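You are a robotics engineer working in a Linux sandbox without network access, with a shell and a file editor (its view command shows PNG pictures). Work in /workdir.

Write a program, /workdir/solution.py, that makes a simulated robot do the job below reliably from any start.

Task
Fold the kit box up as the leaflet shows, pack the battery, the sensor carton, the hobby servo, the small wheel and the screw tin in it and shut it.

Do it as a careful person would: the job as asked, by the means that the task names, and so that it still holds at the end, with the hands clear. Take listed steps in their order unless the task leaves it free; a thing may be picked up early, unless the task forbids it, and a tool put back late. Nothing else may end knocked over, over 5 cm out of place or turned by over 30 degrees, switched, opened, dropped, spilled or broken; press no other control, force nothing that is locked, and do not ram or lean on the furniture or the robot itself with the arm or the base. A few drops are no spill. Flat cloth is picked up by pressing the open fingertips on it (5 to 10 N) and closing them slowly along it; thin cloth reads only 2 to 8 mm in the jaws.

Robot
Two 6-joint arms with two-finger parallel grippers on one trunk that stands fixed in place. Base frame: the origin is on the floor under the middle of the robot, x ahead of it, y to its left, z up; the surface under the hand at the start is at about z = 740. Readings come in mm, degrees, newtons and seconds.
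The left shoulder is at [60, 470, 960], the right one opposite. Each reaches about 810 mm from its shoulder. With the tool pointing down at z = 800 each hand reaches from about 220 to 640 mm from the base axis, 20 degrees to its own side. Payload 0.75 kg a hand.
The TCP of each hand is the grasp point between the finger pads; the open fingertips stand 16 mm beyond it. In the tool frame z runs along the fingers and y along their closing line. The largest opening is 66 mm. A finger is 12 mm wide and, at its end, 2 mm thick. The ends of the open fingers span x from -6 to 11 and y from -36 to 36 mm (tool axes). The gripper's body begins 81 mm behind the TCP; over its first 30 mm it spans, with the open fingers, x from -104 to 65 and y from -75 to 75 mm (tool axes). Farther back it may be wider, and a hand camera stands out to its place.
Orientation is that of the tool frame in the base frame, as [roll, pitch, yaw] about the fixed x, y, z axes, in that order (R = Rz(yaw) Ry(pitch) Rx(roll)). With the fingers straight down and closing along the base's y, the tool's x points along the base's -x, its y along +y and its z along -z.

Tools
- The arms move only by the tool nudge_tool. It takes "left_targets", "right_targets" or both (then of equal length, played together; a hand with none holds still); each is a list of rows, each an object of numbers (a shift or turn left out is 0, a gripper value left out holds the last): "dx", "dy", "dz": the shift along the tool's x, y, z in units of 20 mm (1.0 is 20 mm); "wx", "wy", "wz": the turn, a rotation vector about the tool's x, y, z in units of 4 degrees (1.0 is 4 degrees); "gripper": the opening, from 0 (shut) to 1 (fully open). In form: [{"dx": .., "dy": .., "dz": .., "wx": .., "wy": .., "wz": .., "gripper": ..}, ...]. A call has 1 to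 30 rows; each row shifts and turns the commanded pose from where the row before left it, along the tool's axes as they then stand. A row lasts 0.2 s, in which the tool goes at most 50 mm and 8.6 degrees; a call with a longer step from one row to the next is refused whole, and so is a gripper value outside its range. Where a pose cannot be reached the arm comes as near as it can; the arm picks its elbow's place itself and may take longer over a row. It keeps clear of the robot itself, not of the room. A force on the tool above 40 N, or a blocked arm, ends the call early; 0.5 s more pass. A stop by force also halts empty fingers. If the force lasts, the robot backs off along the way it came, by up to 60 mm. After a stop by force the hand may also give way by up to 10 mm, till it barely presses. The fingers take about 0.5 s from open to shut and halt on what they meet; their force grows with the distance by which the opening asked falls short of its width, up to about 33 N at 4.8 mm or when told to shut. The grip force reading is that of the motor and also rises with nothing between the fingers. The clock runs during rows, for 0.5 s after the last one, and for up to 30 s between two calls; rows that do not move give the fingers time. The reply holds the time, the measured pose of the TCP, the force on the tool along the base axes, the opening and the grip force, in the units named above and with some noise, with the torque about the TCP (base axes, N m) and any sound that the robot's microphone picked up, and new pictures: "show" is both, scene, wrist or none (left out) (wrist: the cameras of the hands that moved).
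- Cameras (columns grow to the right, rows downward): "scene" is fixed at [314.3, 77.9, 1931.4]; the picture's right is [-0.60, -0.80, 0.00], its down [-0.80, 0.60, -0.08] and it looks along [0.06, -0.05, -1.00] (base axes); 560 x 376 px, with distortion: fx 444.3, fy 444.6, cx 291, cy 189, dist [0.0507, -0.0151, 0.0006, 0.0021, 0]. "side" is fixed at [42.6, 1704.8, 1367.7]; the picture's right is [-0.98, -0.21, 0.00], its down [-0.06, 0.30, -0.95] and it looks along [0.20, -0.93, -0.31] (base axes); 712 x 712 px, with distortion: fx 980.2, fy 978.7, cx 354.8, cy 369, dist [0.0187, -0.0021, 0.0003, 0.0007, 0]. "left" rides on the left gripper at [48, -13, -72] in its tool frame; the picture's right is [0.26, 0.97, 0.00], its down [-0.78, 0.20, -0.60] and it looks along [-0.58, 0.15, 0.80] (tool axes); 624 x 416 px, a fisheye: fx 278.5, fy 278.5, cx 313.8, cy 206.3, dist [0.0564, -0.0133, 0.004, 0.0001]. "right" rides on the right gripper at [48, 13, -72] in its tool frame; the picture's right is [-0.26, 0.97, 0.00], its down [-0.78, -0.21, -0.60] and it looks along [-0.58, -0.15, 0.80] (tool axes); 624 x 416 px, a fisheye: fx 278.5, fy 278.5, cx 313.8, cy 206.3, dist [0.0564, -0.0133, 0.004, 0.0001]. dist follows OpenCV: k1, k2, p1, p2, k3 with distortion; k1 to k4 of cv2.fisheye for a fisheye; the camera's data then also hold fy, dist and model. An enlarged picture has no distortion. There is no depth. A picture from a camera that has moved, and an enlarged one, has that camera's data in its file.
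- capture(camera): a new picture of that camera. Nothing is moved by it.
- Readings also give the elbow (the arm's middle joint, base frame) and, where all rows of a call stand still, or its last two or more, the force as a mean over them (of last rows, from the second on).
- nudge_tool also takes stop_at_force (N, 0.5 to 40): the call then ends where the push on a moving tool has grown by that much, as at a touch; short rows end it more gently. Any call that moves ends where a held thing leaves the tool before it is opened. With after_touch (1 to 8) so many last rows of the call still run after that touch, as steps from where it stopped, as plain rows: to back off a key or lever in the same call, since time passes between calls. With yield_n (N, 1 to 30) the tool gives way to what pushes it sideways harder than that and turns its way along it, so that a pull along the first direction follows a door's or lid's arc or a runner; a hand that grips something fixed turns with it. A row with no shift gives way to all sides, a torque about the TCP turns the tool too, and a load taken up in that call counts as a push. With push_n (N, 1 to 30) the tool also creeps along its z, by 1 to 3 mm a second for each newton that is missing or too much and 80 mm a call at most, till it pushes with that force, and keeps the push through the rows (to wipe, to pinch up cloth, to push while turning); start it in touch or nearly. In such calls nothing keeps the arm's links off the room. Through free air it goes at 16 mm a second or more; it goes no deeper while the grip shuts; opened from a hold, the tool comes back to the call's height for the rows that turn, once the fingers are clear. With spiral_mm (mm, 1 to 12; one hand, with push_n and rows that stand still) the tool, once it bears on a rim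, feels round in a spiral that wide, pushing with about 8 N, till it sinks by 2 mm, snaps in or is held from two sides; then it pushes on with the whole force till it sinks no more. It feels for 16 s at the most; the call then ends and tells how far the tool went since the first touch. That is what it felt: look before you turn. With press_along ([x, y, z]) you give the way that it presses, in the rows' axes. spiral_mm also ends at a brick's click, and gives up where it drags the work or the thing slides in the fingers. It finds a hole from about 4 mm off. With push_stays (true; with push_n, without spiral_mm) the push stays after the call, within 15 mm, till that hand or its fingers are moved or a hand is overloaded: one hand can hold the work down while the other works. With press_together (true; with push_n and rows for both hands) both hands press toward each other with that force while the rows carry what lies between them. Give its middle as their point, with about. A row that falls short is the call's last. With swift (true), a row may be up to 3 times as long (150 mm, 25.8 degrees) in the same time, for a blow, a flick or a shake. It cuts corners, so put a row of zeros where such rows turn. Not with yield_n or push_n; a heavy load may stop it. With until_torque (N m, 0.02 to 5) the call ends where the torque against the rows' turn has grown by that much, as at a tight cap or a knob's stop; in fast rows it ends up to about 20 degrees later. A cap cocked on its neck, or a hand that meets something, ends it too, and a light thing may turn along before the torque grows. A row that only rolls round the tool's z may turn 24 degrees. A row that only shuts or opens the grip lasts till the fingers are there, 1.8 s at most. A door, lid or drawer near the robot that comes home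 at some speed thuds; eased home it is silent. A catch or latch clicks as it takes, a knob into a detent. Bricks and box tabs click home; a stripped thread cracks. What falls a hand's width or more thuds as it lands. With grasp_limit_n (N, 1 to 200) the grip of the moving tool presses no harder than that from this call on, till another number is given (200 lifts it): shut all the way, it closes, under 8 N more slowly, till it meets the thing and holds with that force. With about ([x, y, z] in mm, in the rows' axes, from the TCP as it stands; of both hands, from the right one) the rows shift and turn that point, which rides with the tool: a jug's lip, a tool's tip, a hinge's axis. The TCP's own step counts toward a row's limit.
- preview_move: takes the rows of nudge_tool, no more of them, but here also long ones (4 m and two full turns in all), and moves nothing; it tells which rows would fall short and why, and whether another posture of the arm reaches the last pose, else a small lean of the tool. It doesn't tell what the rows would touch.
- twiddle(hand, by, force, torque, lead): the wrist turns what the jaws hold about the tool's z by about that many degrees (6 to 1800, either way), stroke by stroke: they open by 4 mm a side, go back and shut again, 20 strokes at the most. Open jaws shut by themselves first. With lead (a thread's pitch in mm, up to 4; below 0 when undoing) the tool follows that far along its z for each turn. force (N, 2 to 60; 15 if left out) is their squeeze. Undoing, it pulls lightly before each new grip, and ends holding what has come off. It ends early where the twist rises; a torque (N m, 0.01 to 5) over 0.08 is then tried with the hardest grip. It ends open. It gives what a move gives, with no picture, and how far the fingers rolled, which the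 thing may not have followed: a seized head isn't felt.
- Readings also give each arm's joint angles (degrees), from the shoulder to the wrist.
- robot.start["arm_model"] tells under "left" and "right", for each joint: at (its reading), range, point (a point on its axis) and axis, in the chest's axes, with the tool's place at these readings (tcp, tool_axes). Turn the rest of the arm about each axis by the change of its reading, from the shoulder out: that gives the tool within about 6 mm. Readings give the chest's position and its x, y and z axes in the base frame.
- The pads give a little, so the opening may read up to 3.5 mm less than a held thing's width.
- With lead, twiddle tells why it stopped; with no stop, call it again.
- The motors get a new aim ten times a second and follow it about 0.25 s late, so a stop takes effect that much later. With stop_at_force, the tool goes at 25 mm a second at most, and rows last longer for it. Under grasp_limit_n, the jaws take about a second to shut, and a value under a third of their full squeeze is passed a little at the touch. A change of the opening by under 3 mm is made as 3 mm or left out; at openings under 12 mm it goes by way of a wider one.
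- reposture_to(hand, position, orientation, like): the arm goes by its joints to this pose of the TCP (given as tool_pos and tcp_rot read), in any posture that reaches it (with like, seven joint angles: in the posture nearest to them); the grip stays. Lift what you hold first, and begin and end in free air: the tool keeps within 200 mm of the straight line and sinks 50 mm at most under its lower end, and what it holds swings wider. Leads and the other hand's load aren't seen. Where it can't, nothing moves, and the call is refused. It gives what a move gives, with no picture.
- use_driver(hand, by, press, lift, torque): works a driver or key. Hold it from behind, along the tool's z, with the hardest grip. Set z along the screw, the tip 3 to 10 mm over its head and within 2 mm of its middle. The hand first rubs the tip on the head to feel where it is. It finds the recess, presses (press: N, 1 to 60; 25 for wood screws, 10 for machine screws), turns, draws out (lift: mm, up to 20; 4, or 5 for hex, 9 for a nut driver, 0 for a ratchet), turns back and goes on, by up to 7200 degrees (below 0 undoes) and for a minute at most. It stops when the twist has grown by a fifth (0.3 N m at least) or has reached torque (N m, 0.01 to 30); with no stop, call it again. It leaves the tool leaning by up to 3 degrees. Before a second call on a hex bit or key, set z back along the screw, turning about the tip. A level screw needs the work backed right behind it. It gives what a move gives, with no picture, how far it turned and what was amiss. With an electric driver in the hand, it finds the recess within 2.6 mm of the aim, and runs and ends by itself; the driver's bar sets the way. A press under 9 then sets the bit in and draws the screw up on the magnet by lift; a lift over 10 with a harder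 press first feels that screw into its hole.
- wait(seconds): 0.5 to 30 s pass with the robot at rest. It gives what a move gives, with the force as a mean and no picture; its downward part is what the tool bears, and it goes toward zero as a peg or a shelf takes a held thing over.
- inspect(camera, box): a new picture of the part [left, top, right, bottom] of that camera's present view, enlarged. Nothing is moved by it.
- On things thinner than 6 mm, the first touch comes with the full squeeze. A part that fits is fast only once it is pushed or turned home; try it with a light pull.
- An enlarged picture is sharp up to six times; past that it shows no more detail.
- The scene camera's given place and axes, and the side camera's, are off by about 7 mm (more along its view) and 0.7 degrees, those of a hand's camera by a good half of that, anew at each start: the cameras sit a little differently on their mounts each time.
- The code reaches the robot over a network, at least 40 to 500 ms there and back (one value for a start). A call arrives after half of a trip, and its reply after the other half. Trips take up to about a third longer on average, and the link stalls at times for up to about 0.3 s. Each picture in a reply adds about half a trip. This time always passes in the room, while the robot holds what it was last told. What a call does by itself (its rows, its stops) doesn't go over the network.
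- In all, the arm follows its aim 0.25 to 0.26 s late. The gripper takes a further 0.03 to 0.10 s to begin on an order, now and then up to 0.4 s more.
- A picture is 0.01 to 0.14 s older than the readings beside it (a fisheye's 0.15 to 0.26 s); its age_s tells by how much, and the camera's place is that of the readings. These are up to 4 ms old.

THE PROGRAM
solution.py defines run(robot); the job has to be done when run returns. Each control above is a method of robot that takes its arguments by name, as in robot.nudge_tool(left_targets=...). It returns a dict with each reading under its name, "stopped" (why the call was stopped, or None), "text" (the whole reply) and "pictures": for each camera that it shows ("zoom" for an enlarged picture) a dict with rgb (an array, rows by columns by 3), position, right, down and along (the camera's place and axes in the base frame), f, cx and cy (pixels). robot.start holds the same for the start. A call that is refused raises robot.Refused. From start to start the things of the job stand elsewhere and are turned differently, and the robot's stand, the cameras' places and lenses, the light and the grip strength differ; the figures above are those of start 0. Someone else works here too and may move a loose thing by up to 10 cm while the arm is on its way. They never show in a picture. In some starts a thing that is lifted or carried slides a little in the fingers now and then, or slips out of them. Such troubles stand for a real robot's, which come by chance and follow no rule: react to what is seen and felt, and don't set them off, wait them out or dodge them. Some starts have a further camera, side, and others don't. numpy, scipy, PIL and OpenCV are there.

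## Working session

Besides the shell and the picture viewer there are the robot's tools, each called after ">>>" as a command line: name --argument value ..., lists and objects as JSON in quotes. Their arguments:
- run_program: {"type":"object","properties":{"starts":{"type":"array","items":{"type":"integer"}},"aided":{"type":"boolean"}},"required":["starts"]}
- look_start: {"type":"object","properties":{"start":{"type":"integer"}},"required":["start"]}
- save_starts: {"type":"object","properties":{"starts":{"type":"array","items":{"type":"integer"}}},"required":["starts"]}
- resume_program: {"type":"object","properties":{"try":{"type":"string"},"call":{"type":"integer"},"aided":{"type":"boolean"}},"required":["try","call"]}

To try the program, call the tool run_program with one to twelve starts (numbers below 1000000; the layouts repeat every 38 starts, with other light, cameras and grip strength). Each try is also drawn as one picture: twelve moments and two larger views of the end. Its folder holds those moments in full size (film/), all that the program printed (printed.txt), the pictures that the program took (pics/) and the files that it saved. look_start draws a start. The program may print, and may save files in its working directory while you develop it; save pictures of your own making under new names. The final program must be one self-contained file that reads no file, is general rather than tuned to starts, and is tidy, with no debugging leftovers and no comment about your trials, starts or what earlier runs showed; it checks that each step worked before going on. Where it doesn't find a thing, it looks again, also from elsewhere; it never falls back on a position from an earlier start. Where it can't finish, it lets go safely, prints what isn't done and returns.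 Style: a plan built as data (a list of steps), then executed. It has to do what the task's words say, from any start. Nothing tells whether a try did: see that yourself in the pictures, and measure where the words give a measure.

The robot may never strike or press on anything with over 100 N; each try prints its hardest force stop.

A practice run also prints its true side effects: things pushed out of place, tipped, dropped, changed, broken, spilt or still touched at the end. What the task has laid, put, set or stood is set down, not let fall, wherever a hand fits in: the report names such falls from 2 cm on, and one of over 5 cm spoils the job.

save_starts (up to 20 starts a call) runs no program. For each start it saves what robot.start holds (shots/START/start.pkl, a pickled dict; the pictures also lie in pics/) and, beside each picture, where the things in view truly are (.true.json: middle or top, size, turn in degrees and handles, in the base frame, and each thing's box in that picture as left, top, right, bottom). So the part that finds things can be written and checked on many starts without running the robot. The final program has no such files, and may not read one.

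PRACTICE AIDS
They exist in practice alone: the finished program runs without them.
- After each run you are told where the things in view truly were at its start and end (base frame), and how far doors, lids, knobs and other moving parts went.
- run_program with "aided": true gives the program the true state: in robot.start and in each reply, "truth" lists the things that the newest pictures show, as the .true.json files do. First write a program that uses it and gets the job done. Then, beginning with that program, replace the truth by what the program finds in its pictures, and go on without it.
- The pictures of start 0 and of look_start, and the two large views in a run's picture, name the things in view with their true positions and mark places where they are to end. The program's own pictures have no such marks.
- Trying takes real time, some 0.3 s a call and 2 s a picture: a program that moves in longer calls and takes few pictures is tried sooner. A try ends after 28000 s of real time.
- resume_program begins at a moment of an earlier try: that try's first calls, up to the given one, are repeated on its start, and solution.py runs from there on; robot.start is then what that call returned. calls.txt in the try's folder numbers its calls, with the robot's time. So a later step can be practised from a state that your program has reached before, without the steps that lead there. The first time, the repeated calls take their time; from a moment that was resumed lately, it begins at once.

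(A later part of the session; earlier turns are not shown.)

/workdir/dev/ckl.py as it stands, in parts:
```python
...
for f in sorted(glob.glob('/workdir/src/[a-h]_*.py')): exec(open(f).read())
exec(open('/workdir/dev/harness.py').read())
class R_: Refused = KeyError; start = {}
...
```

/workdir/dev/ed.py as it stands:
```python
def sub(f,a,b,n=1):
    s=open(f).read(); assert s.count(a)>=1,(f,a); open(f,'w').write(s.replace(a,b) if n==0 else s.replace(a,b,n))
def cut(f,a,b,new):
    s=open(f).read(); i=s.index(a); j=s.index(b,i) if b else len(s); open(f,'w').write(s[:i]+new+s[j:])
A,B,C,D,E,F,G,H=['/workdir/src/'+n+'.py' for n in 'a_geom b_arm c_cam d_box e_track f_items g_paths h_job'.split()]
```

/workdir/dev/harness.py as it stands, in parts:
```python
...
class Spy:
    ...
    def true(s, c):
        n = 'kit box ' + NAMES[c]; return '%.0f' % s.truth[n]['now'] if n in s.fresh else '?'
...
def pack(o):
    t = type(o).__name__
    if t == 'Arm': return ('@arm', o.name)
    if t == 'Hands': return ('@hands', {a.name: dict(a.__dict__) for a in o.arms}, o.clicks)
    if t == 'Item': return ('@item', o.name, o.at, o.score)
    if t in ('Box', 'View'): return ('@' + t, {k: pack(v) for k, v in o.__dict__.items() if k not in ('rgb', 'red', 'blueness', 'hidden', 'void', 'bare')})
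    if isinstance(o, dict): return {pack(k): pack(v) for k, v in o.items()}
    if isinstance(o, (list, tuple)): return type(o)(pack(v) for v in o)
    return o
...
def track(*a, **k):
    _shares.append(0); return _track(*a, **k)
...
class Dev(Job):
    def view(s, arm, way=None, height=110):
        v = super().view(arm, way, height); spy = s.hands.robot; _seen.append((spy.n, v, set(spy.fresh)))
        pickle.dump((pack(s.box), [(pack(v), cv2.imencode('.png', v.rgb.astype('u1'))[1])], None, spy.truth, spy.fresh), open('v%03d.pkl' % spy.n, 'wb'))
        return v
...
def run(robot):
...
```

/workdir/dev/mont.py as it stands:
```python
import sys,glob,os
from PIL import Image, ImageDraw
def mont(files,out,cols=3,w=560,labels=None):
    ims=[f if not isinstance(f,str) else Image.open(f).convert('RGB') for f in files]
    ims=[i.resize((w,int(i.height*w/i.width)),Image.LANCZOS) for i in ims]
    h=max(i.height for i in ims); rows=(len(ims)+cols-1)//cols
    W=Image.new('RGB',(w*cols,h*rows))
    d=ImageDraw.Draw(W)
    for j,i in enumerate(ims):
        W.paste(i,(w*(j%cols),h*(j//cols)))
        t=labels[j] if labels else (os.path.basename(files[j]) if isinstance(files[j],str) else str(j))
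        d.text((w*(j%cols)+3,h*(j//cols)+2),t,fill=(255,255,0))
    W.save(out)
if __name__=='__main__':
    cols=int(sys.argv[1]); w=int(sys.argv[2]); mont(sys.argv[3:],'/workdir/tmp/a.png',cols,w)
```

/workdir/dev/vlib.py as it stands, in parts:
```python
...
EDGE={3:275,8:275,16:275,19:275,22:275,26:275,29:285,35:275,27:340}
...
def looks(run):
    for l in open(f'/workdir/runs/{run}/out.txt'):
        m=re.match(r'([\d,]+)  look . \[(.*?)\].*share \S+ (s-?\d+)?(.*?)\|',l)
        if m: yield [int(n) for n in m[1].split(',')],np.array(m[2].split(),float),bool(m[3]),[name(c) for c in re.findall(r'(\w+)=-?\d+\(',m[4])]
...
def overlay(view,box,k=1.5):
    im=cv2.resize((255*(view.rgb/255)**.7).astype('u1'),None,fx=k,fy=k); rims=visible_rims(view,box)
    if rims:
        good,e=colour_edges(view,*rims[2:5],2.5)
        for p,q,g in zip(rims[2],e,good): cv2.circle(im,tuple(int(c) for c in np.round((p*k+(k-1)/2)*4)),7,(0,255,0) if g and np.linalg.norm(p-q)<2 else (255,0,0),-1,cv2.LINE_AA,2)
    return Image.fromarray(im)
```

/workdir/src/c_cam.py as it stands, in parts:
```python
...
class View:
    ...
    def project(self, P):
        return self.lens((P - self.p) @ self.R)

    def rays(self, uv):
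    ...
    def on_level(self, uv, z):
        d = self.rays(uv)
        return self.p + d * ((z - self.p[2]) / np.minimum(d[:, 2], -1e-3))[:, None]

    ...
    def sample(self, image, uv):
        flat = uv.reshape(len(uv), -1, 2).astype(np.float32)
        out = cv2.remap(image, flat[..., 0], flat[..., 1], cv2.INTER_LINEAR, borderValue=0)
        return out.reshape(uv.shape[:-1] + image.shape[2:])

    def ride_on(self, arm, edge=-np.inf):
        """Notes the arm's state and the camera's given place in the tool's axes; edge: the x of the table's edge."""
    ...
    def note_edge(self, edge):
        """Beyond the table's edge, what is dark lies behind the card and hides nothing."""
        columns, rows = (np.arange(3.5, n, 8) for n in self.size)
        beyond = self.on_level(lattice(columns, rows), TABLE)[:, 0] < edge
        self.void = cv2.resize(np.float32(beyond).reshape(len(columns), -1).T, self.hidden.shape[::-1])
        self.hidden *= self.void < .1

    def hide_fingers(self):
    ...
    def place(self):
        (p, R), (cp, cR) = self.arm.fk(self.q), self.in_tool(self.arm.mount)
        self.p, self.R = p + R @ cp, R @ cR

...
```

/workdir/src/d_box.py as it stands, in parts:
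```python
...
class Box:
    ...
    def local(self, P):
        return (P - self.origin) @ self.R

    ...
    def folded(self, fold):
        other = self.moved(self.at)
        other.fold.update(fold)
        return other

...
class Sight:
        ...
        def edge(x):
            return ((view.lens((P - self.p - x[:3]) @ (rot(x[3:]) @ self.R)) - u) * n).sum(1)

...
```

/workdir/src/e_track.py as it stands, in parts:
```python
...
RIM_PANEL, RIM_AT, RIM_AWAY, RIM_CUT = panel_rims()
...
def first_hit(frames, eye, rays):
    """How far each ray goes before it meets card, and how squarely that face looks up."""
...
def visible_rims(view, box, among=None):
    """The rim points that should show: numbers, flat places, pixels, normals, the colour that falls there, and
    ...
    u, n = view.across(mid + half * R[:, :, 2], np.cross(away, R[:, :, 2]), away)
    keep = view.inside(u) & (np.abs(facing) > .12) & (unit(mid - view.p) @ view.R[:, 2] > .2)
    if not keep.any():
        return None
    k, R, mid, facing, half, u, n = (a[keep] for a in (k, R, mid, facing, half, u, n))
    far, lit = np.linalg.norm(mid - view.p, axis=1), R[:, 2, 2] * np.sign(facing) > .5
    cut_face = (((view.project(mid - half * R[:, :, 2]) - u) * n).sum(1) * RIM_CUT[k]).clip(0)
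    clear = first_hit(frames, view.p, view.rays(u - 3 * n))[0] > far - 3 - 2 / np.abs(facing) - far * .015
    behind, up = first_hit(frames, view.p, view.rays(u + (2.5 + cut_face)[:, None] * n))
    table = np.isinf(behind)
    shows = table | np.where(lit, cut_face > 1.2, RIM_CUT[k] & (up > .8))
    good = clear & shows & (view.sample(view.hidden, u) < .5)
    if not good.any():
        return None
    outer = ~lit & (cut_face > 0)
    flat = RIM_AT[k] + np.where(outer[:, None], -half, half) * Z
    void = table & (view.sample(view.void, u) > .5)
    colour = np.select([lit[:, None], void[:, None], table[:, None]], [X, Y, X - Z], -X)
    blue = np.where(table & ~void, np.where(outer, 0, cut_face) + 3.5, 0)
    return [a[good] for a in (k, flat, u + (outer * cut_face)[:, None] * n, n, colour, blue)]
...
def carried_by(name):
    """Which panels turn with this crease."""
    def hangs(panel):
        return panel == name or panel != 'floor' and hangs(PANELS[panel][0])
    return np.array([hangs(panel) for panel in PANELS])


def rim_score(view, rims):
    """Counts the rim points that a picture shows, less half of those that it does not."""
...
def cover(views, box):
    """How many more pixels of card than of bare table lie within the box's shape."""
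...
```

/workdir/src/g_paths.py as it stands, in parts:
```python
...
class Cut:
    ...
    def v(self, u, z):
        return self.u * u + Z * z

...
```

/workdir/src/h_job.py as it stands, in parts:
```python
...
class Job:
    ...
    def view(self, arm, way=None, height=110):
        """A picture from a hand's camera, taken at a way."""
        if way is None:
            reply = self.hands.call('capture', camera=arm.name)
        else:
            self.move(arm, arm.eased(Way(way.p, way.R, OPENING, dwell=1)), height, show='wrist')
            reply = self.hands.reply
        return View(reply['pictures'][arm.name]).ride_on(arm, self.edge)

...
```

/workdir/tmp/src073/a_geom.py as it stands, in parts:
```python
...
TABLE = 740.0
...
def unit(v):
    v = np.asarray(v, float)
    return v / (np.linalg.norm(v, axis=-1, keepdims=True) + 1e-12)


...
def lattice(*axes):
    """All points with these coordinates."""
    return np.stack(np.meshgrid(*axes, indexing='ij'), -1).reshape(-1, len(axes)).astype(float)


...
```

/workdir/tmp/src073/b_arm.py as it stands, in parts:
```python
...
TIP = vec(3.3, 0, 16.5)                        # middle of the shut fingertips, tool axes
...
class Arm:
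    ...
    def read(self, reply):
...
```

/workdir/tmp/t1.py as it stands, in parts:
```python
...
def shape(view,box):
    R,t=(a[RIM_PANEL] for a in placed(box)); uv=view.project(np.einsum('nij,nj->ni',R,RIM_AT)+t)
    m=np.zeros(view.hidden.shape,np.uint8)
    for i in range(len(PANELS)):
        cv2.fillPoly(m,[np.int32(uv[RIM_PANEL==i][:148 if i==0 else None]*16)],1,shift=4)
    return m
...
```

View /workdir/tmp/a.png

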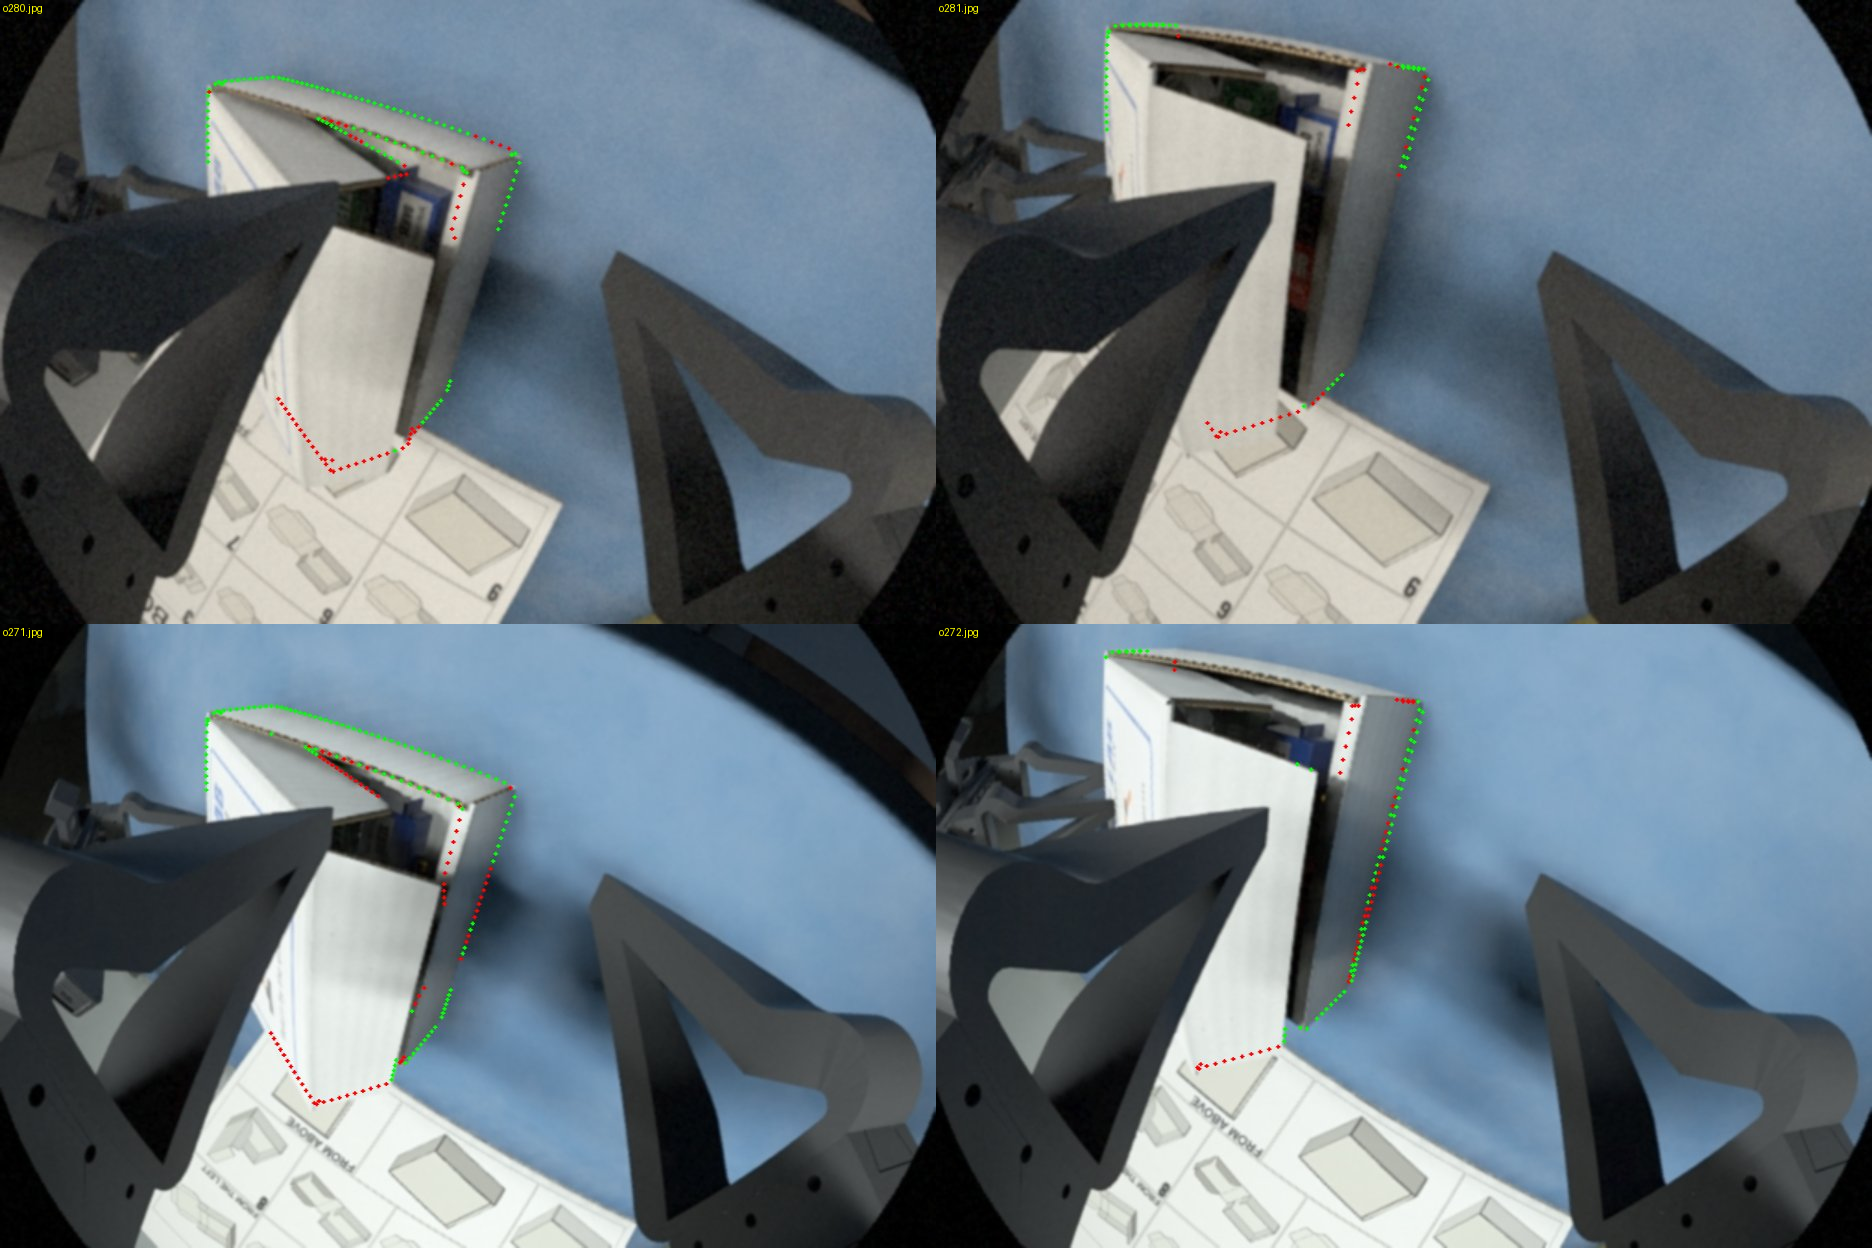

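```bash
cd /workdir; cat src/c_cam.py; cat dev/regress.py; cat dev/vlib.py; sed -n 95,131p src/f_items.py
```

```text
# ---------------------------------------------------------------- pictures

class View:
    """One picture with its lens and its place; p and R may be replaced by better values."""

    def __init__(self, pic):
        self.p = np.array(pic['position'], float)
        self.R = nearest_rotation(np.column_stack([pic['right'], pic['down'], pic['along']]))
        self.f, self.c = vec(pic['f'], pic.get('fy', pic['f'])), vec(pic['cx'], pic['cy'])
        self.model, self.k = pic.get('model'), pic.get('dist')
        self.rgb = cv2.GaussianBlur(pic['rgb'].astype(np.float32), (0, 0), .7)
        self.size = vec(*pic['rgb'].shape[1::-1])
        red, blue = self.rgb[..., 0], self.rgb[..., 2]
        self.red, self.blueness = red.copy(), (blue - red) / (blue + red + 20)
        dark = (self.rgb.max(2) < .3 * np.percentile(red, 97)) & (blue < 1.25 * red + 4)
        dark = cv2.morphologyEx(dark.astype(np.float32), cv2.MORPH_OPEN, np.ones((9, 9)))
        self.hidden = cv2.dilate(dark, np.ones((11, 11)))
        self.void = self.bare = None
        self.arm = None
        self.table_hue, self.table_level = self.table_colour()

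    def table_colour(self):
        """Hue and brightness of the blue table, as logarithms."""
        xs, ys = np.meshgrid(np.arange(250, 700, 12.), np.arange(-560, 560, 12.))
        P = np.c_[xs.ravel(), ys.ravel(), np.full(xs.size, TABLE)]
        uv = self.project(P)
        log = np.log(self.sample(self.rgb, uv)[self.inside(uv) & (unit(P - self.p) @ self.R[:, 2] > .3)] + 6)
        if len(log) < 20:
            return vec(-.23, .27), 4.
        blue = log[:, 2] - log[:, 0]
        log = log[blue >= np.percentile(blue, 92) - .2]
        return np.median(log[:, ::2] - log[:, 1:2], 0), np.median(log[:, 1])

    def lens(self, Q):
        """Pixels of points given in the camera's axes."""
        k = self.k
        if self.model == 'fisheye':
            r = np.hypot(Q[..., 0], Q[..., 1]) + 1e-9
            t = np.arctan2(r, Q[..., 2])
            m = Q[..., :2] * (t * np.polyval([k[3], k[2], k[1], k[0], 1], t * t) / r)[..., None]
        else:
            m = Q[..., :2] / np.maximum(Q[..., 2:], 1e-6)
            if self.model:
                x, y = m[..., 0], m[..., 1]
                r2 = np.minimum(x * x + y * y, 2)
                g = np.polyval([k[4], k[1], k[0], 1], r2)
                m = np.stack([x * g + 2 * k[2] * x * y + k[3] * (r2 + 2 * x * x),
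                              y * g + 2 * k[3] * x * y + k[2] * (r2 + 2 * y * y)], -1)
        return m * self.f + self.c

    def project(self, P):
        return self.lens((P - self.p) @ self.R)

    def rays(self, uv):
        uv = np.array(uv, float).reshape(-1, 2)
        m = (uv - self.c) / self.f
        if self.model == 'fisheye':
            d, k = np.linalg.norm(m, axis=1) + 1e-9, self.k
            t = d
            for _ in range(8):
                t = d / np.polyval([k[3], k[2], k[1], k[0], 1], t * t)
            return np.c_[m * (np.sin(t) / d)[:, None], np.cos(t)] @ self.R.T
        Q = np.c_[m, np.ones(len(m))]
        for _ in range(6):
            Q[:, :2] += (uv - self.lens(Q)) / self.f
        return unit(Q) @ self.R.T

    def on_level(self, uv, z):
        d = self.rays(uv)
        return self.p + d * ((z - self.p[2]) / np.minimum(d[:, 2], -1e-3))[:, None]

    def inside(self, uv, rim=3):
        return np.all((uv > rim) & (uv < self.size - 1 - rim), axis=-1)

    def sample(self, image, uv):
        flat = uv.reshape(len(uv), -1, 2).astype(np.float32)
        out = cv2.remap(image, flat[..., 0], flat[..., 1], cv2.INTER_LINEAR, borderValue=0)
        return out.reshape(uv.shape[:-1] + image.shape[2:])

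    def ride_on(self, arm, edge=-np.inf):
        """Notes the arm's state and the camera's given place in the tool's axes; edge: the x of the table's edge."""
        tcp, R = arm.reading
        self.arm, self.q, self.width = arm, arm.q.copy(), arm.width
        self.seat = R.T @ (self.p - tcp) - TIP, R.T @ self.R
        self.place()
        self.note_edge(edge)
        self.hide_fingers()
        blue = self.blueness / (self.table_hue[1] - self.table_hue[0])
        self.bare = np.float32(np.clip(10 * blue - 1.8, -1, 1) * (1 - self.hidden) * (1 - self.void))
        return self

    def note_edge(self, edge):
        """Beyond the table's edge, what is dark lies behind the card and hides nothing."""
        columns, rows = (np.arange(3.5, n, 8) for n in self.size)
        beyond = self.on_level(lattice(columns, rows), TABLE)[:, 0] < edge
        self.void = cv2.resize(np.float32(beyond).reshape(len(columns), -1).T, self.hidden.shape[::-1])
        self.hidden *= self.void < .1

    def hide_fingers(self):
        p, R = self.in_tool(self.arm.mount)
        for side in (1, -1):
            rings = [[(x, side * (self.width / 2 + y), -h) for x in (-7 - .35 * h, 7 + .3 * h) for y in (-1, 4 + .42 * h)]
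                     for h in (-2, 15, 30, 42, 52, 60, 68)]
            pixels = self.lens((np.array(rings) - p) @ R).astype(np.int32)
            for pair in zip(pixels, pixels[1:]):
                cv2.fillConvexPoly(self.hidden, cv2.convexHull(np.vstack(pair)), 1)

    def in_tool(self, mount):
        D = rot(mount[3:])
        return D @ self.seat[0] + mount[:3], D @ self.seat[1]

    def place(self):
        (p, R), (cp, cR) = self.arm.fk(self.q), self.in_tool(self.arm.mount)
        self.p, self.R = p + R @ cp, R @ cR

    def across(self, P, along, outward):
        """Pixels of edge points and the picture's direction across the edge, pointing outward."""
        u = self.project(P)
        t = self.project(P + along * .5) - u
        n = unit(np.c_[t[:, 1], -t[:, 0]])
        return u, n * np.sign(((self.project(P + outward * .5) - u) * n).sum(1))[:, None]


def card_edges(view, u, n, reach):
    """Looks across each edge point for the step from white card to blue table."""
    s = np.arange(-reach - 4, reach + 4.1, .5)
    uv = u[:, None] + s[None, :, None] * n[:, None]
    red, blue = view.sample(view.red, uv), view.sample(view.blueness, uv)
    i, k = np.arange(8, len(s) - 8), np.arange(len(u))
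    before, step, after = (red[:, i - 2 + d] - red[:, i + 2 + d] for d in (-1, 0, 1))
    good = ((np.maximum(blue[:, i + 5], blue[:, i + 8]) > blue[:, i - 6] + .1) & (red[:, i - 6] > 50)
            & (step > .12 * red[:, i - 6]) & (step >= before) & (step >= after))
    score = np.where(good, np.log(np.maximum(step, 1)) - np.abs(s[i]) / reach, -9)
    j = score.argmax(1)
    a, b, c = before[k, j], step[k, j], after[k, j]
    off = s[i[j]] + .25 * (c - a) / np.maximum(2 * b - a - c, 1e-3)
    return (score[k, j] > -9) & view.inside(u), u + off[:, None] * n


def finger_lines(width):
    """Points, directions and inner points of the fingers' silhouette near their tips (from TIP)."""
    P, T, inner = [], [], []
    for s in (1, -1):
        near, far, back = (vec(x, s * (width / 2 + e), 16.88) for x, e in ((8.2, .12), (-1.54, .12), (8.2, 2.55)))
        for a, b, parts in ((near, far, np.linspace(.2, .8, 5)),
                            (far, far + 40 * vec(-.35, s * .09, -1), np.linspace(.08, 1, 10)),
                            (back, back + 30 * vec(.21, s * .42, -1), np.linspace(.1, 1, 10))):
            for t in parts:
                P.append(a + t * (b - a))
                T.append(unit(b - a))
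                inner.append(vec(0, s * (width / 2 + 3), 0))
    return np.array(P) - TIP, np.array(T), np.array(inner) - TIP


def fit_mount(views):
    """How a hand's camera sits on its mount, from the outline of the open fingers."""
    def pixels(view, mount, P):
        p, R = view.in_tool(mount)
        return view.lens((P - p) @ R)

    mount = np.zeros(6)
    for reach in (25, 25, 15, 8, 4, 3):
        found = []
        for view in views:
            P, T, inner = finger_lines(view.width)
            u = pixels(view, mount, P)
            t = pixels(view, mount, P + T) - u
            n = unit(np.c_[t[:, 1], -t[:, 0]])
            n *= np.sign(((u - pixels(view, mount, inner)) * n).sum(1))[:, None]
            s = np.arange(-reach - 3, reach + 3.1, .5)
            light = view.sample(view.rgb, u[:, None] + s[None, :, None] * n[:, None]).max(2)
            i, k, root = np.arange(6, len(s) - 6), np.arange(len(u)), np.sqrt(light)
            step = np.where(light[:, i - 5] < 90, root[:, i + 2] - root[:, i - 2], 0)
            j = step.argmax(1)
            slope = np.stack([light[k, i[j] + d + 1] - light[k, i[j] + d - 1] for d in range(-4, 5)], 1).clip(0)
            off = s[i[j]] + .5 * (slope @ np.arange(-4, 5)) / (slope.sum(1) + 1e-6)
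            good = step[k, j] > 1.5
            found.append((view, P[good], (u + off[:, None] * n)[good], n[good]))

        def misses(m):
            edge = [((pixels(v, m, P) - u) * n).sum(1) / max(.4, reach / 6) for v, P, u, n in found]
            return np.r_[np.concatenate(edge) / np.sqrt(len(views)), m[:3] / 6, m[3:] / .4]

        mount = least_squares(misses, mount, loss='soft_l1', f_scale=.5).x
    return mount

# usage: regress.py 'RUNS*' ...   (env SRC, OFF, ALL)
exec(open('/workdir/dev/vlib.py').read())
from multiprocessing import Pool
_track=track
def track(*a):
    global CNT; CNT+=1; return _track(*a)
def short(name): return name if isinstance(name, str) else ('R' if name[1] > 0 else 'L') + ''.join(w[0] for w in name[0].split())
def folds_of(cs):
    c=cs[0]
    if c=='front': return [{'front':a,'top':.2*b+b*b/800,'inner':.8*b-b*b/800} for a in range(20,92,5) for b in range(10,181,10)]
    if c=='inner': return [{c:a} for a in np.arange(0,50,4.)]
    if c=='back' and len(cs)==1: return [{'back':a*2/3,'lid':a/3} for a in np.arange(0,40,1.5)]
    if c=='back': return [{'back':a,'lid':b} for a in range(10,91,5) for b in range(0,91,3)]
    if 'ear' in c[0]: return [{c:a} for a in np.arange(-72,116,5.)]
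    return [{c:a} for a in np.arange(0,125,4.)]
def one(job, keep=False):
    global CNT; CNT=0
    run,ns,at,scanned,cs=job; L=[load(run,n) for n in ns]; box,_,T,true=L[-1]; views=[l[1] for l in L]; true={k:v for l in L for k,v in l[3].items()}
    if os.environ.get('OFF'):
        rng=np.random.default_rng(ns[0]); a=rng.uniform(0,6.28); r=float(os.environ['OFF']); box.at=box.at+(r*np.cos(a),r*np.sin(a),rng.normal()*r/8)
    t0=time.time(); b,share,score=locate(box,views,cs,folds_of(cs) if scanned else None)
    t=T['kit box']; err=np.r_[b.at[:2]-t['centre'][:2],wrap(b.at[2]-t['yaw'])]
    r=(run,ns,share,CNT//(1+scanned),score,scanned,[(short(c),b.fold[c],true.get(c,np.nan)) for c in cs],err,time.time()-t0)
    return (r,b,views) if keep else r
def show(r): print(r[0],r[1],'%.2f/%d s%.0f'%r[2:5],' '.join('%s=%.0f(%.0f)'%c for c in r[6]),r[7],'%.1fs'%r[8])
if __name__=='__main__':
    if ':' in sys.argv[1]:
        ims=[];labels=[]
        for a in sys.argv[1:]:
            run,n=a.split(':'); job,=[(run,*l) for l in looks(run) if int(n) in l[0]]; r,b,views=one(job,True); show(r)
            ims+=[overlay(v,b) for v in views]; labels+=[a]*len(views)
        mont(ims,'/workdir/tmp/a.png',3 if len(ims)>4 else 2,630 if len(ims)>4 else 800,labels); sys.exit()
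    jobs=[(run,*l) for run in runs(*sys.argv[1:]) for l in looks(run) if os.path.exists(f'/workdir/runs/{run}/v{l[0][0]:03d}.pkl')]
    if os.environ.get('ONLY'): jobs=[j for j in jobs if j[4] and re.match(os.environ['ONLY'],short(j[4][0]))]
    t=time.time()
    with Pool(2) as p: R=p.map(one,jobs,4)
    e=np.array([c[1]-c[2] for r in R if r[5] for c in r[6][:1]]); e=np.abs(e[~np.isnan(e)])
    print(len(R),'looks %.0f s; mean share %.3f'%(time.time()-t,np.mean([r[2] for r in R])),'share<.65:',sum(r[2]<.65 for r in R),'angle err median %.1f, >4: %d, >7: %d of %d'%(np.median(e),(e>4).sum(),(e>7).sum(),len(e)))
    if os.environ.get('OFF'):
        ok=np.array([np.abs(r[7][:2]).max()<9 and abs(r[7][2])<2.5 for r in R]); s=np.array([r[2] for r in R])
        print('right',np.histogram(s[ok],np.arange(.2,1.15,.1))[0],'wrong',np.histogram(s[~ok],np.arange(.2,1.15,.1))[0],sum(s<.2))
        R=[r for r,o,x in zip(R,ok,s) if not o and x>.65]
    for r in R:
        if os.environ.get('ALL') or any(abs(c[1]-c[2])>6 for c in r[6]) or r[2]<.56 or r[5] and r[4]<8 or np.abs(r[7][:2]).max()>10: show(r)
# offline helpers: saved views with the truth
import sys, pickle, glob, json, os, time, re, numpy as np, cv2
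sys.path.insert(0,'/workdir/dev')
for f in sorted(glob.glob(os.environ.get('SRC','/workdir/src')+'/[a-f]_*.py')): exec(open(f).read())
np.set_printoptions(precision=1, suppress=True, linewidth=200)
from PIL import Image
from mont import mont
NAMES = {'front': 'front wall', 'top': 'wall top', 'inner': 'inner wall', 'back': 'back wall', 'lid': 'lid', 'flap': 'lid flap'}
for _s, _w in ((1, 'right'), (-1, 'left')):
    NAMES.update({('side', _s): _w + ' side', ('front ear', _s): _w + ' front ear', ('back ear', _s): _w + ' back ear', ('wing', _s): _w + ' lid wing'})
def name(c):
    if c[0] in 'RL': return ({'s':'side','fe':'front ear','be':'back ear','w':'wing'}[c[1:]], 1 if c[0]=='R' else -1)
    return c
class A: mount=np.zeros(6)
EDGE={3:275,8:275,16:275,19:275,22:275,26:275,29:285,35:275,27:340}
def load(run,n):
    b, views, _, T, fresh = pickle.load(open(f'/workdir/runs/{run}/v{n:03d}.pkl','rb'))
    box=Box(0,0,0); box.__dict__.update(b[1]); d,rgb=views[0]; d=d[1]; rgb=cv2.imdecode(rgb,1)
    pic=dict(position=d['p'],right=d['R'][:,0],down=d['R'][:,1],along=d['R'][:,2],f=d['f'][0],fy=d['f'][1],cx=d['c'][0],cy=d['c'][1],model=d['model'],dist=d['k'],rgb=rgb)
    v=View(pic); v.rgb=rgb.astype(np.float32); v.red=v.rgb[...,0].copy(); v.arm=A; v.seat=d['seat']; v.width=d['width']
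    v.note_edge(EDGE.get(int(run.split('start')[1])%38,220)); v.hide_fingers(); v.bare=np.float32(np.clip(10*v.blueness/(v.table_hue[1]-v.table_hue[0])-1.8,-1,1)*(1-v.hidden)*(1-v.void))
    v.place=lambda v=v,p=v.p,R=v.R: v.__dict__.update(p=p,R=R)
    true={c:T['kit box '+n]['now'] for c,n in NAMES.items() if 'kit box '+n in fresh}
    return box,v,T,true
def looks(run):
    for l in open(f'/workdir/runs/{run}/out.txt'):
        m=re.match(r'([\d,]+)  look . \[(.*?)\].*share \S+ (s-?\d+)?(.*?)\|',l)
        if m: yield [int(n) for n in m[1].split(',')],np.array(m[2].split(),float),bool(m[3]),[name(c) for c in re.findall(r'(\w+)=-?\d+\(',m[4])]
def runs(*pats): return sorted(os.path.basename(d) for p in pats for d in glob.glob('/workdir/runs/'+p) if os.path.exists(d+'/out.txt'))
def overlay(view,box,k=1.5):
    im=cv2.resize((255*(view.rgb/255)**.7).astype('u1'),None,fx=k,fy=k); rims=visible_rims(view,box)
    if rims:
        good,e=colour_edges(view,*rims[2:5],2.5)
        for p,q,g in zip(rims[2],e,good): cv2.circle(im,tuple(int(c) for c in np.round((p*k+(k-1)/2)*4)),7,(0,255,0) if g and np.linalg.norm(p-q)<2 else (255,0,0),-1,cv2.LINE_AA,2)
    return Image.fromarray(im)
            Item('hobby servo', (44, 50), 40, [('blue white', [(-8, 11, 16)]), ('blue', [(-4, 18.5, 20.5), (6, 2, 27)]),
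                                               (ground, [(-4, 24, 27)])], (-37, 52, True), 360, -8),
            Item('small wheel', (54, 54), 54, [('yellow', [(18.5,)]), ('black', [(27,)]), (ground, [(33,)])],
                 (33, -44, True), 0),
            Item('screw tin', (48, 48), 47, [('grey', [(15,)]), ('white', [(23.5,)]), ('table', [(30,)])],
                 (-36, -52, True), 0, sure=.8)]


def find_stand(view):
    """The corners of the leaflet's stand, a white board that leans back at 60 degrees; none if it does not show."""
    def board(up, across, yaw):
        return np.c_[up * cosd(60), across, up * sind(60)] @ rot(Z * yaw).T

    def contrast(places, yaw, inset):
        rim = [np.r_[lattice((d,), np.linspace(-200, 200, 14)), lattice(np.linspace(20, 200, 7), (d - 210, 210 - d))]
               for d in (inset, -inset)]
        inner, outer = (view.project(places[:, None] + board(*points.T, yaw)) for points in rim)
        step = np.log((view.sample(view.red, inner) + 9) / (view.sample(view.red, outer) + 9))
        return (np.clip(step, -.1, .4) / .4 * view.inside(inner) * view.inside(outer)).mean(1)

    foot, yaw = vec(660, 50, TABLE), 0
    for cell, nx, ny, turns in ((14, 14, 25, np.arange(-28, 29, 4)), (3, 6, 6, np.arange(-5, 5.1, 1))):
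        places = foot + cell * lattice(range(-nx, nx + 1), range(-ny, ny + 1), (0,))
        scores = np.array([contrast(places, yaw + turn, cell + 1) for turn in turns])
        i, j = np.unravel_index(scores.argmax(), scores.shape)
        foot, yaw = places[j], yaw + turns[i]
    corners = np.r_[board(*lattice((0, 306), (-210, 210)).T, yaw), lattice((195,), (-210, 210), (3,)) @ rot(Z * yaw).T]
    return foot + corners if scores.max() > .3 else None


def find_bin(yellow):
    """The upper corners of the parts bin, from the cells of TOP that show its yellow; none if it does not show."""
    _, labels, stats, _ = cv2.connectedComponentsWithStats(np.uint8(yellow))
    if len(stats) < 2 or stats[1:, 4].max() < 25:
        return None
    cells = np.argwhere(labels == 1 + stats[1:, 4].argmax()) * 10. + TOP[0]
    return np.vstack([np.c_[cells, np.zeros(len(cells))] + d for d in lattice((-5, 100), (-5, 5), (TABLE + 128,))])
```

```bash
cd /workdir; cp -r src tmp/src074; python3 - <<'E'
exec(open('/workdir/dev/ed.py').read())
sub(C,"self.void = self.bare = None","self.void = self.board = self.bare = None")
cut(C,"    def ride_on(self","    def hide_fingers",'''    def ride_on(self, arm, edge=-np.inf, stand=None):
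        """Notes the arm's state and the camera's given place in the tool's axes; edge: the x of the table's edge."""
        tcp, R = arm.reading
        self.arm, self.q, self.width = arm, arm.q.copy(), arm.width
        self.seat = R.T @ (self.p - tcp) - TIP, R.T @ self.R
        self.place()
        self.note_ground(edge, stand)
        return self

    def note_ground(self, edge, stand):
        """Where the room beyond the table's edge, the white leaflet or the bare table lies behind the card."""
        columns, rows = (np.arange(3.5, n, 8) for n in self.size)
        beyond = self.on_level(lattice(columns, rows), TABLE)[:, 0] < edge
        self.void = cv2.resize(np.float32(beyond).reshape(len(columns), -1).T, self.hidden.shape[::-1])
        self.hidden *= self.void < .1
        self.hide_fingers()
        self.board = np.zeros_like(self.void)
        if stand is not None:
            rim = np.vstack([np.linspace(stand[i], stand[j], 20) for i, j in ((0, 1), (1, 3), (3, 2), (2, 0))])
            rim = rim[unit(rim - self.p) @ self.R[:, 2] > -.5]
            if len(rim) > 2:
                cv2.fillPoly(self.board, [np.int32(self.project(rim))], 1)
        blue = self.blueness / (self.table_hue[1] - self.table_hue[0])
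        self.bare = np.float32(np.clip(10 * blue - 1.8, self.board - 1, 1) * (1 - self.hidden) * (1 - self.void))

''')
sub(E,"""    behind, up = first_hit(frames, view.p, view.rays(u + (2.5 + cut_face)[:, None] * n))
    table = np.isinf(behind)
    shows = table | np.where(lit, cut_face > 1.2, RIM_CUT[k] & (up > .8))
""","""    rays = view.rays(u + (2.5 + cut_face)[:, None] * n)
    behind, up = first_hit(frames, view.p, rays)
    table = np.isinf(behind) & (view.sample(view.board, u) < .5)
    shade = np.all(np.abs(box.local(view.p + rays * behind.clip(0, 999)[:, None]) - (0, 0, 0)) < (93, 85, 45), 1)
    shade &= (behind > far + 15) & (box.fold['back'] + box.fold['lid'] > 140)
    lit |= shade
    shows = table | shade | np.where(lit, cut_face > 1.2, RIM_CUT[k] & (up > .8))
""")
sub(H,".ride_on(arm, self.edge)",".ride_on(arm, self.edge, self.stand)")
V='/workdir/dev/vlib.py'
sub(V,"""v.note_edge(EDGE.get(int(run.split('start')[1])%38,220)); v.hide_fingers(); v.bare=np.float32(np.clip(10*v.blueness/(v.table_hue[1]-v.table_hue[0])-1.8,-1,1)*(1-v.hidden)*(1-v.void))""","""J=jobdict(run); v.note_ground(J['edge'],J['stand'])""")
sub(V,"def load(run,n):","""import functools
@functools.cache
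def jobdict(run): return pickle.load(open(max(glob.glob(f'/workdir/runs/{run}/ck_*.pkl'),key=os.path.getmtime),'rb'))[3]
def load(run,n):""")
R='/workdir/dev/regress.py'
cut(R,"    if c=='front'","    if 'ear' in c[0]","""    if c=='front': return [{'front': a, 'top': .2 * b + b * b / 800, 'inner': .8 * b - b * b / 800} for a in (0, *range(10, 92, 5)) for b in (*range(0, 40, 4), *range(40, 181, 10))]
    if c=='lid': return [{c:a} for a in np.arange(56, 93, 1.5)]
    if c=='back': return [{'back': a, 'lid': b} for a in range(0, 91, 5) for b in range(0, 91, 5) if b < 1.2 * a + 10]+[{'back': a * 2 / 3, 'lid': a / 3} for a in np.arange(1.5, 20, 1.5)]
""")
sub('/workdir/dev/harness.py',"'void', 'bare')","'void', 'bare', 'board')")
E
export OMP_NUM_THREADS=1; ONLY=lid ALL=1 python3 dev/regress.py '074_*'; python3 dev/regress.py 074_start1:280 074_start25:271
```

```text
16 looks 8 s; mean share 0.725 share<.65: 2 angle err median 5.4, >4: 11, >7: 6 of 16
074_start1 [280, 281] 0.73/1 s40 lid=91(67) [-2.9 -3.4 -0.9] 0.3s
074_start1 [283, 284, 285] 0.68/1 s75 lid=90(62) [-1.9 -2.8 -0.9] 0.4s
074_start1 [299, 300] 0.83/1 s42 lid=71(69) [-1.7 -3.1 -0.9] 0.3s
074_start1 [302, 303, 304] 0.81/1 s88 lid=90(63) [-3.1 -2.8 -0.9] 0.4s
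074_start1 [323, 324, 325] 0.75/1 s84 lid=88(68) [-2.3 -3.4 -0.4] 0.4s
074_start1 [327, 328] 0.77/1 s48 lid=91(65) [-2.1 -4.1 -0.3] 0.3s
074_start1 [335, 336, 337] 0.75/1 s133 lid=89(93) [-2.8 -2.5 -0.8] 0.4s
074_start25 [256, 257, 258] 0.71/9 s38 lid=60(58) [ 4.6 -1.  -0. ] 3.4s
074_start25 [271, 272, 273] 0.49/9 s111 lid=90(69) [ 4.6 -1.6 -0.3] 3.6s
074_start25 [280, 281] 0.67/1 s154 lid=89(94) [ 4.  -0.2 -0.6] 0.3s
074_start27 [250, 251] 0.70/1 s54 lid=70(68) [-0.7 -4.2 -1.3] 0.3s
074_start27 [258, 259] 0.75/9 s162 lid=88(94) [ 0.4 -3.  -1. ] 2.5s
074_start29 [264, 265, 266] 0.77/1 s59 lid=66(64) [ 5.1 -0.2  0.5] 0.4s
074_start29 [273, 274] 0.71/1 s144 lid=88(94) [ 5.3  0.9 -0. ] 0.3s
074_start32 [289, 290, 291] 0.83/1 s70 lid=66(64) [-4.9 -2.4 -0.2] 0.4s
074_start32 [298, 299] 0.64/9 s119 lid=90(94) [-5.1 -1.8  0.3] 2.4s
074_start1 [280, 281] 0.73/1 s40 lid=91(67) [-2.9 -3.4 -0.9] 0.2s
074_start25 [271, 272, 273] 0.49/9 s111 lid=90(69) [ 4.6 -1.6 -0.3] 3.5s
```

View /workdir/tmp/a.png

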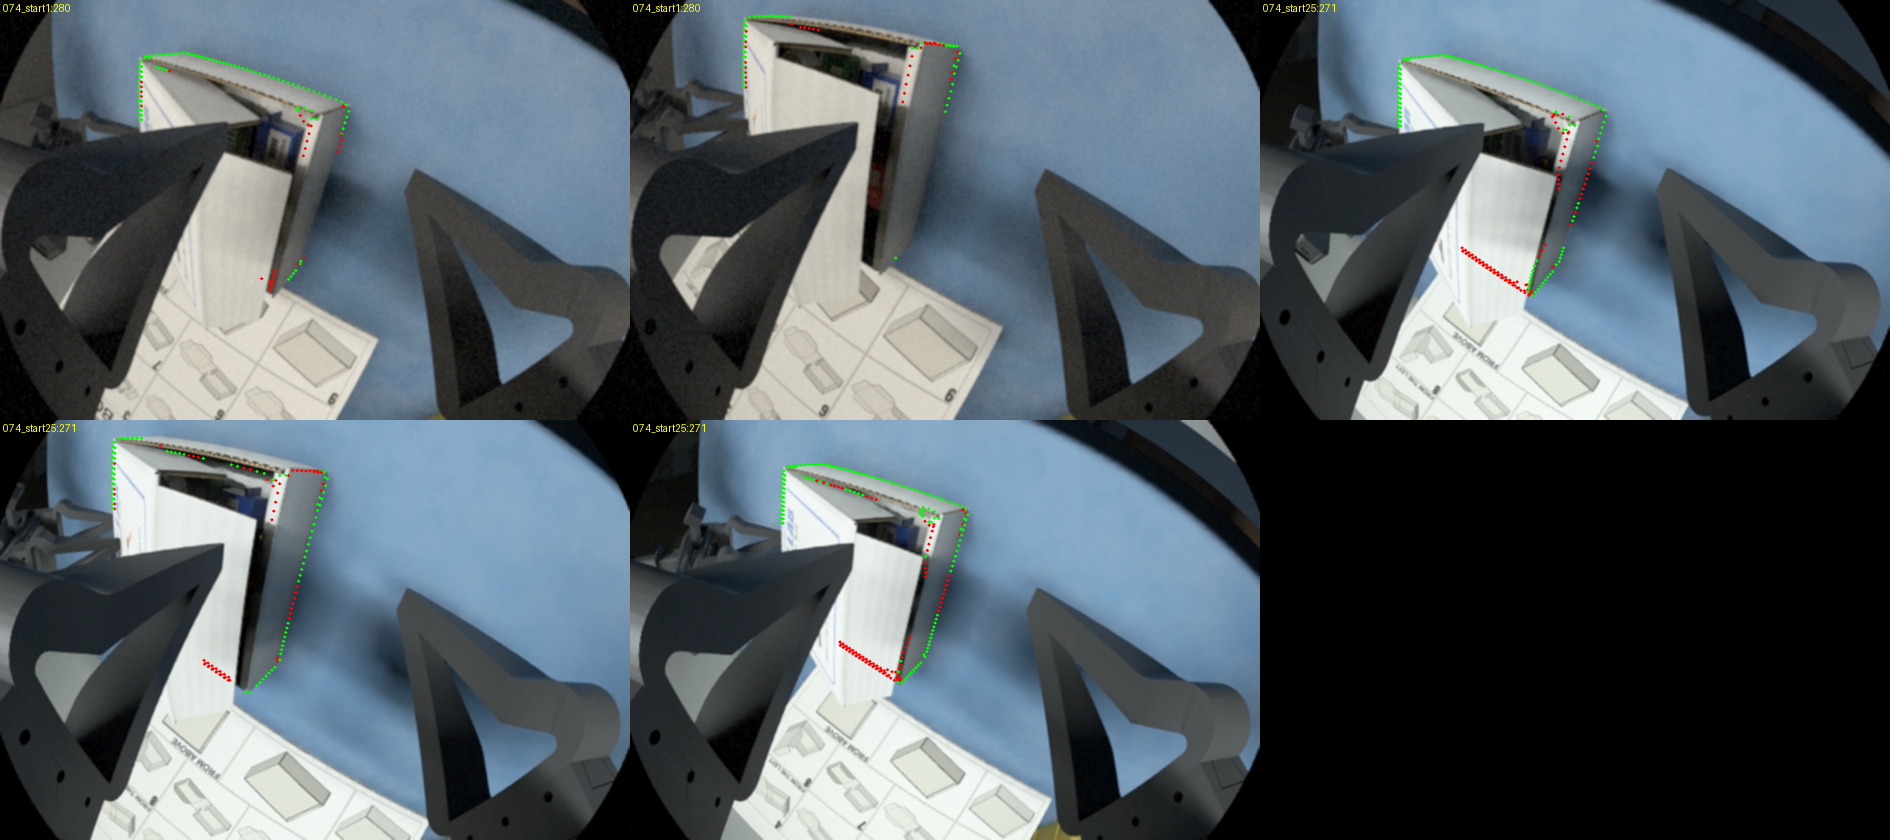

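```bash
cd /workdir; export OMP_NUM_THREADS=1; cat > tmp/gap.py <<'E'
exec(open('/workdir/dev/vlib.py').read())
ims=[]
for run,n in [a.split(':') for a in sys.argv[1:]]:
    (ns,at,_,cs),=[l for l in looks(run) if int(n) in l[0]]
    L=[load(run,k) for k in ns[:2]]; box,_,T,true=L[-1]; views=[l[1] for l in L]
    track(box,views,(),['lid'],(24,14,8,4,2.5))
    among=carried_by('lid')
    print(run,n,'true',true.get('lid'),true.get('flap'),'model flap',box.fold['flap'])
    for a in np.arange(56,93,3.):
        b=box.folded({'lid':a}); print(a,[round(rim_score(v,visible_rims(v,b,among))) for v in views],round(cover(views,b)/100))
    ims+=[overlay(v,box.folded({'lid':true['lid']})) for v in views]
mont(ims,'/workdir/tmp/a.png',2,936)
E
python3 tmp/gap.py 074_start1:280 074_start25:271
```

```text
074_start1 280 true 66.6 64.8 model flap 68.4324835125033
56.0 [1, -20] 267
59.0 [22, -16] 280
62.0 [1, -5] 292
65.0 [-6, -10] 296
68.0 [34, 2] 296
71.0 [16, 16] 296
74.0 [6, 16] 296
77.0 [16, 15] 296
80.0 [26, 16] 296
83.0 [19, 15] 296
86.0 [12, 16] 296
89.0 [12, 20] 296
92.0 [22, 18] 295
074_start25 271 true 68.5 66.2 model flap 69.38276446367577
56.0 [2, -29] 257
59.0 [16, -20] 272
62.0 [-4, -9] 283
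65.0 [-8, -8] 291
68.0 [10, -13] 294
71.0 [29, 15] 295
74.0 [14, 12] 295
77.0 [10, 12] 295
80.0 [14, 14] 294
83.0 [20, 20] 294
86.0 [7, 18] 292
89.0 [1, 36] 284
92.0 [24, 40] 281
```

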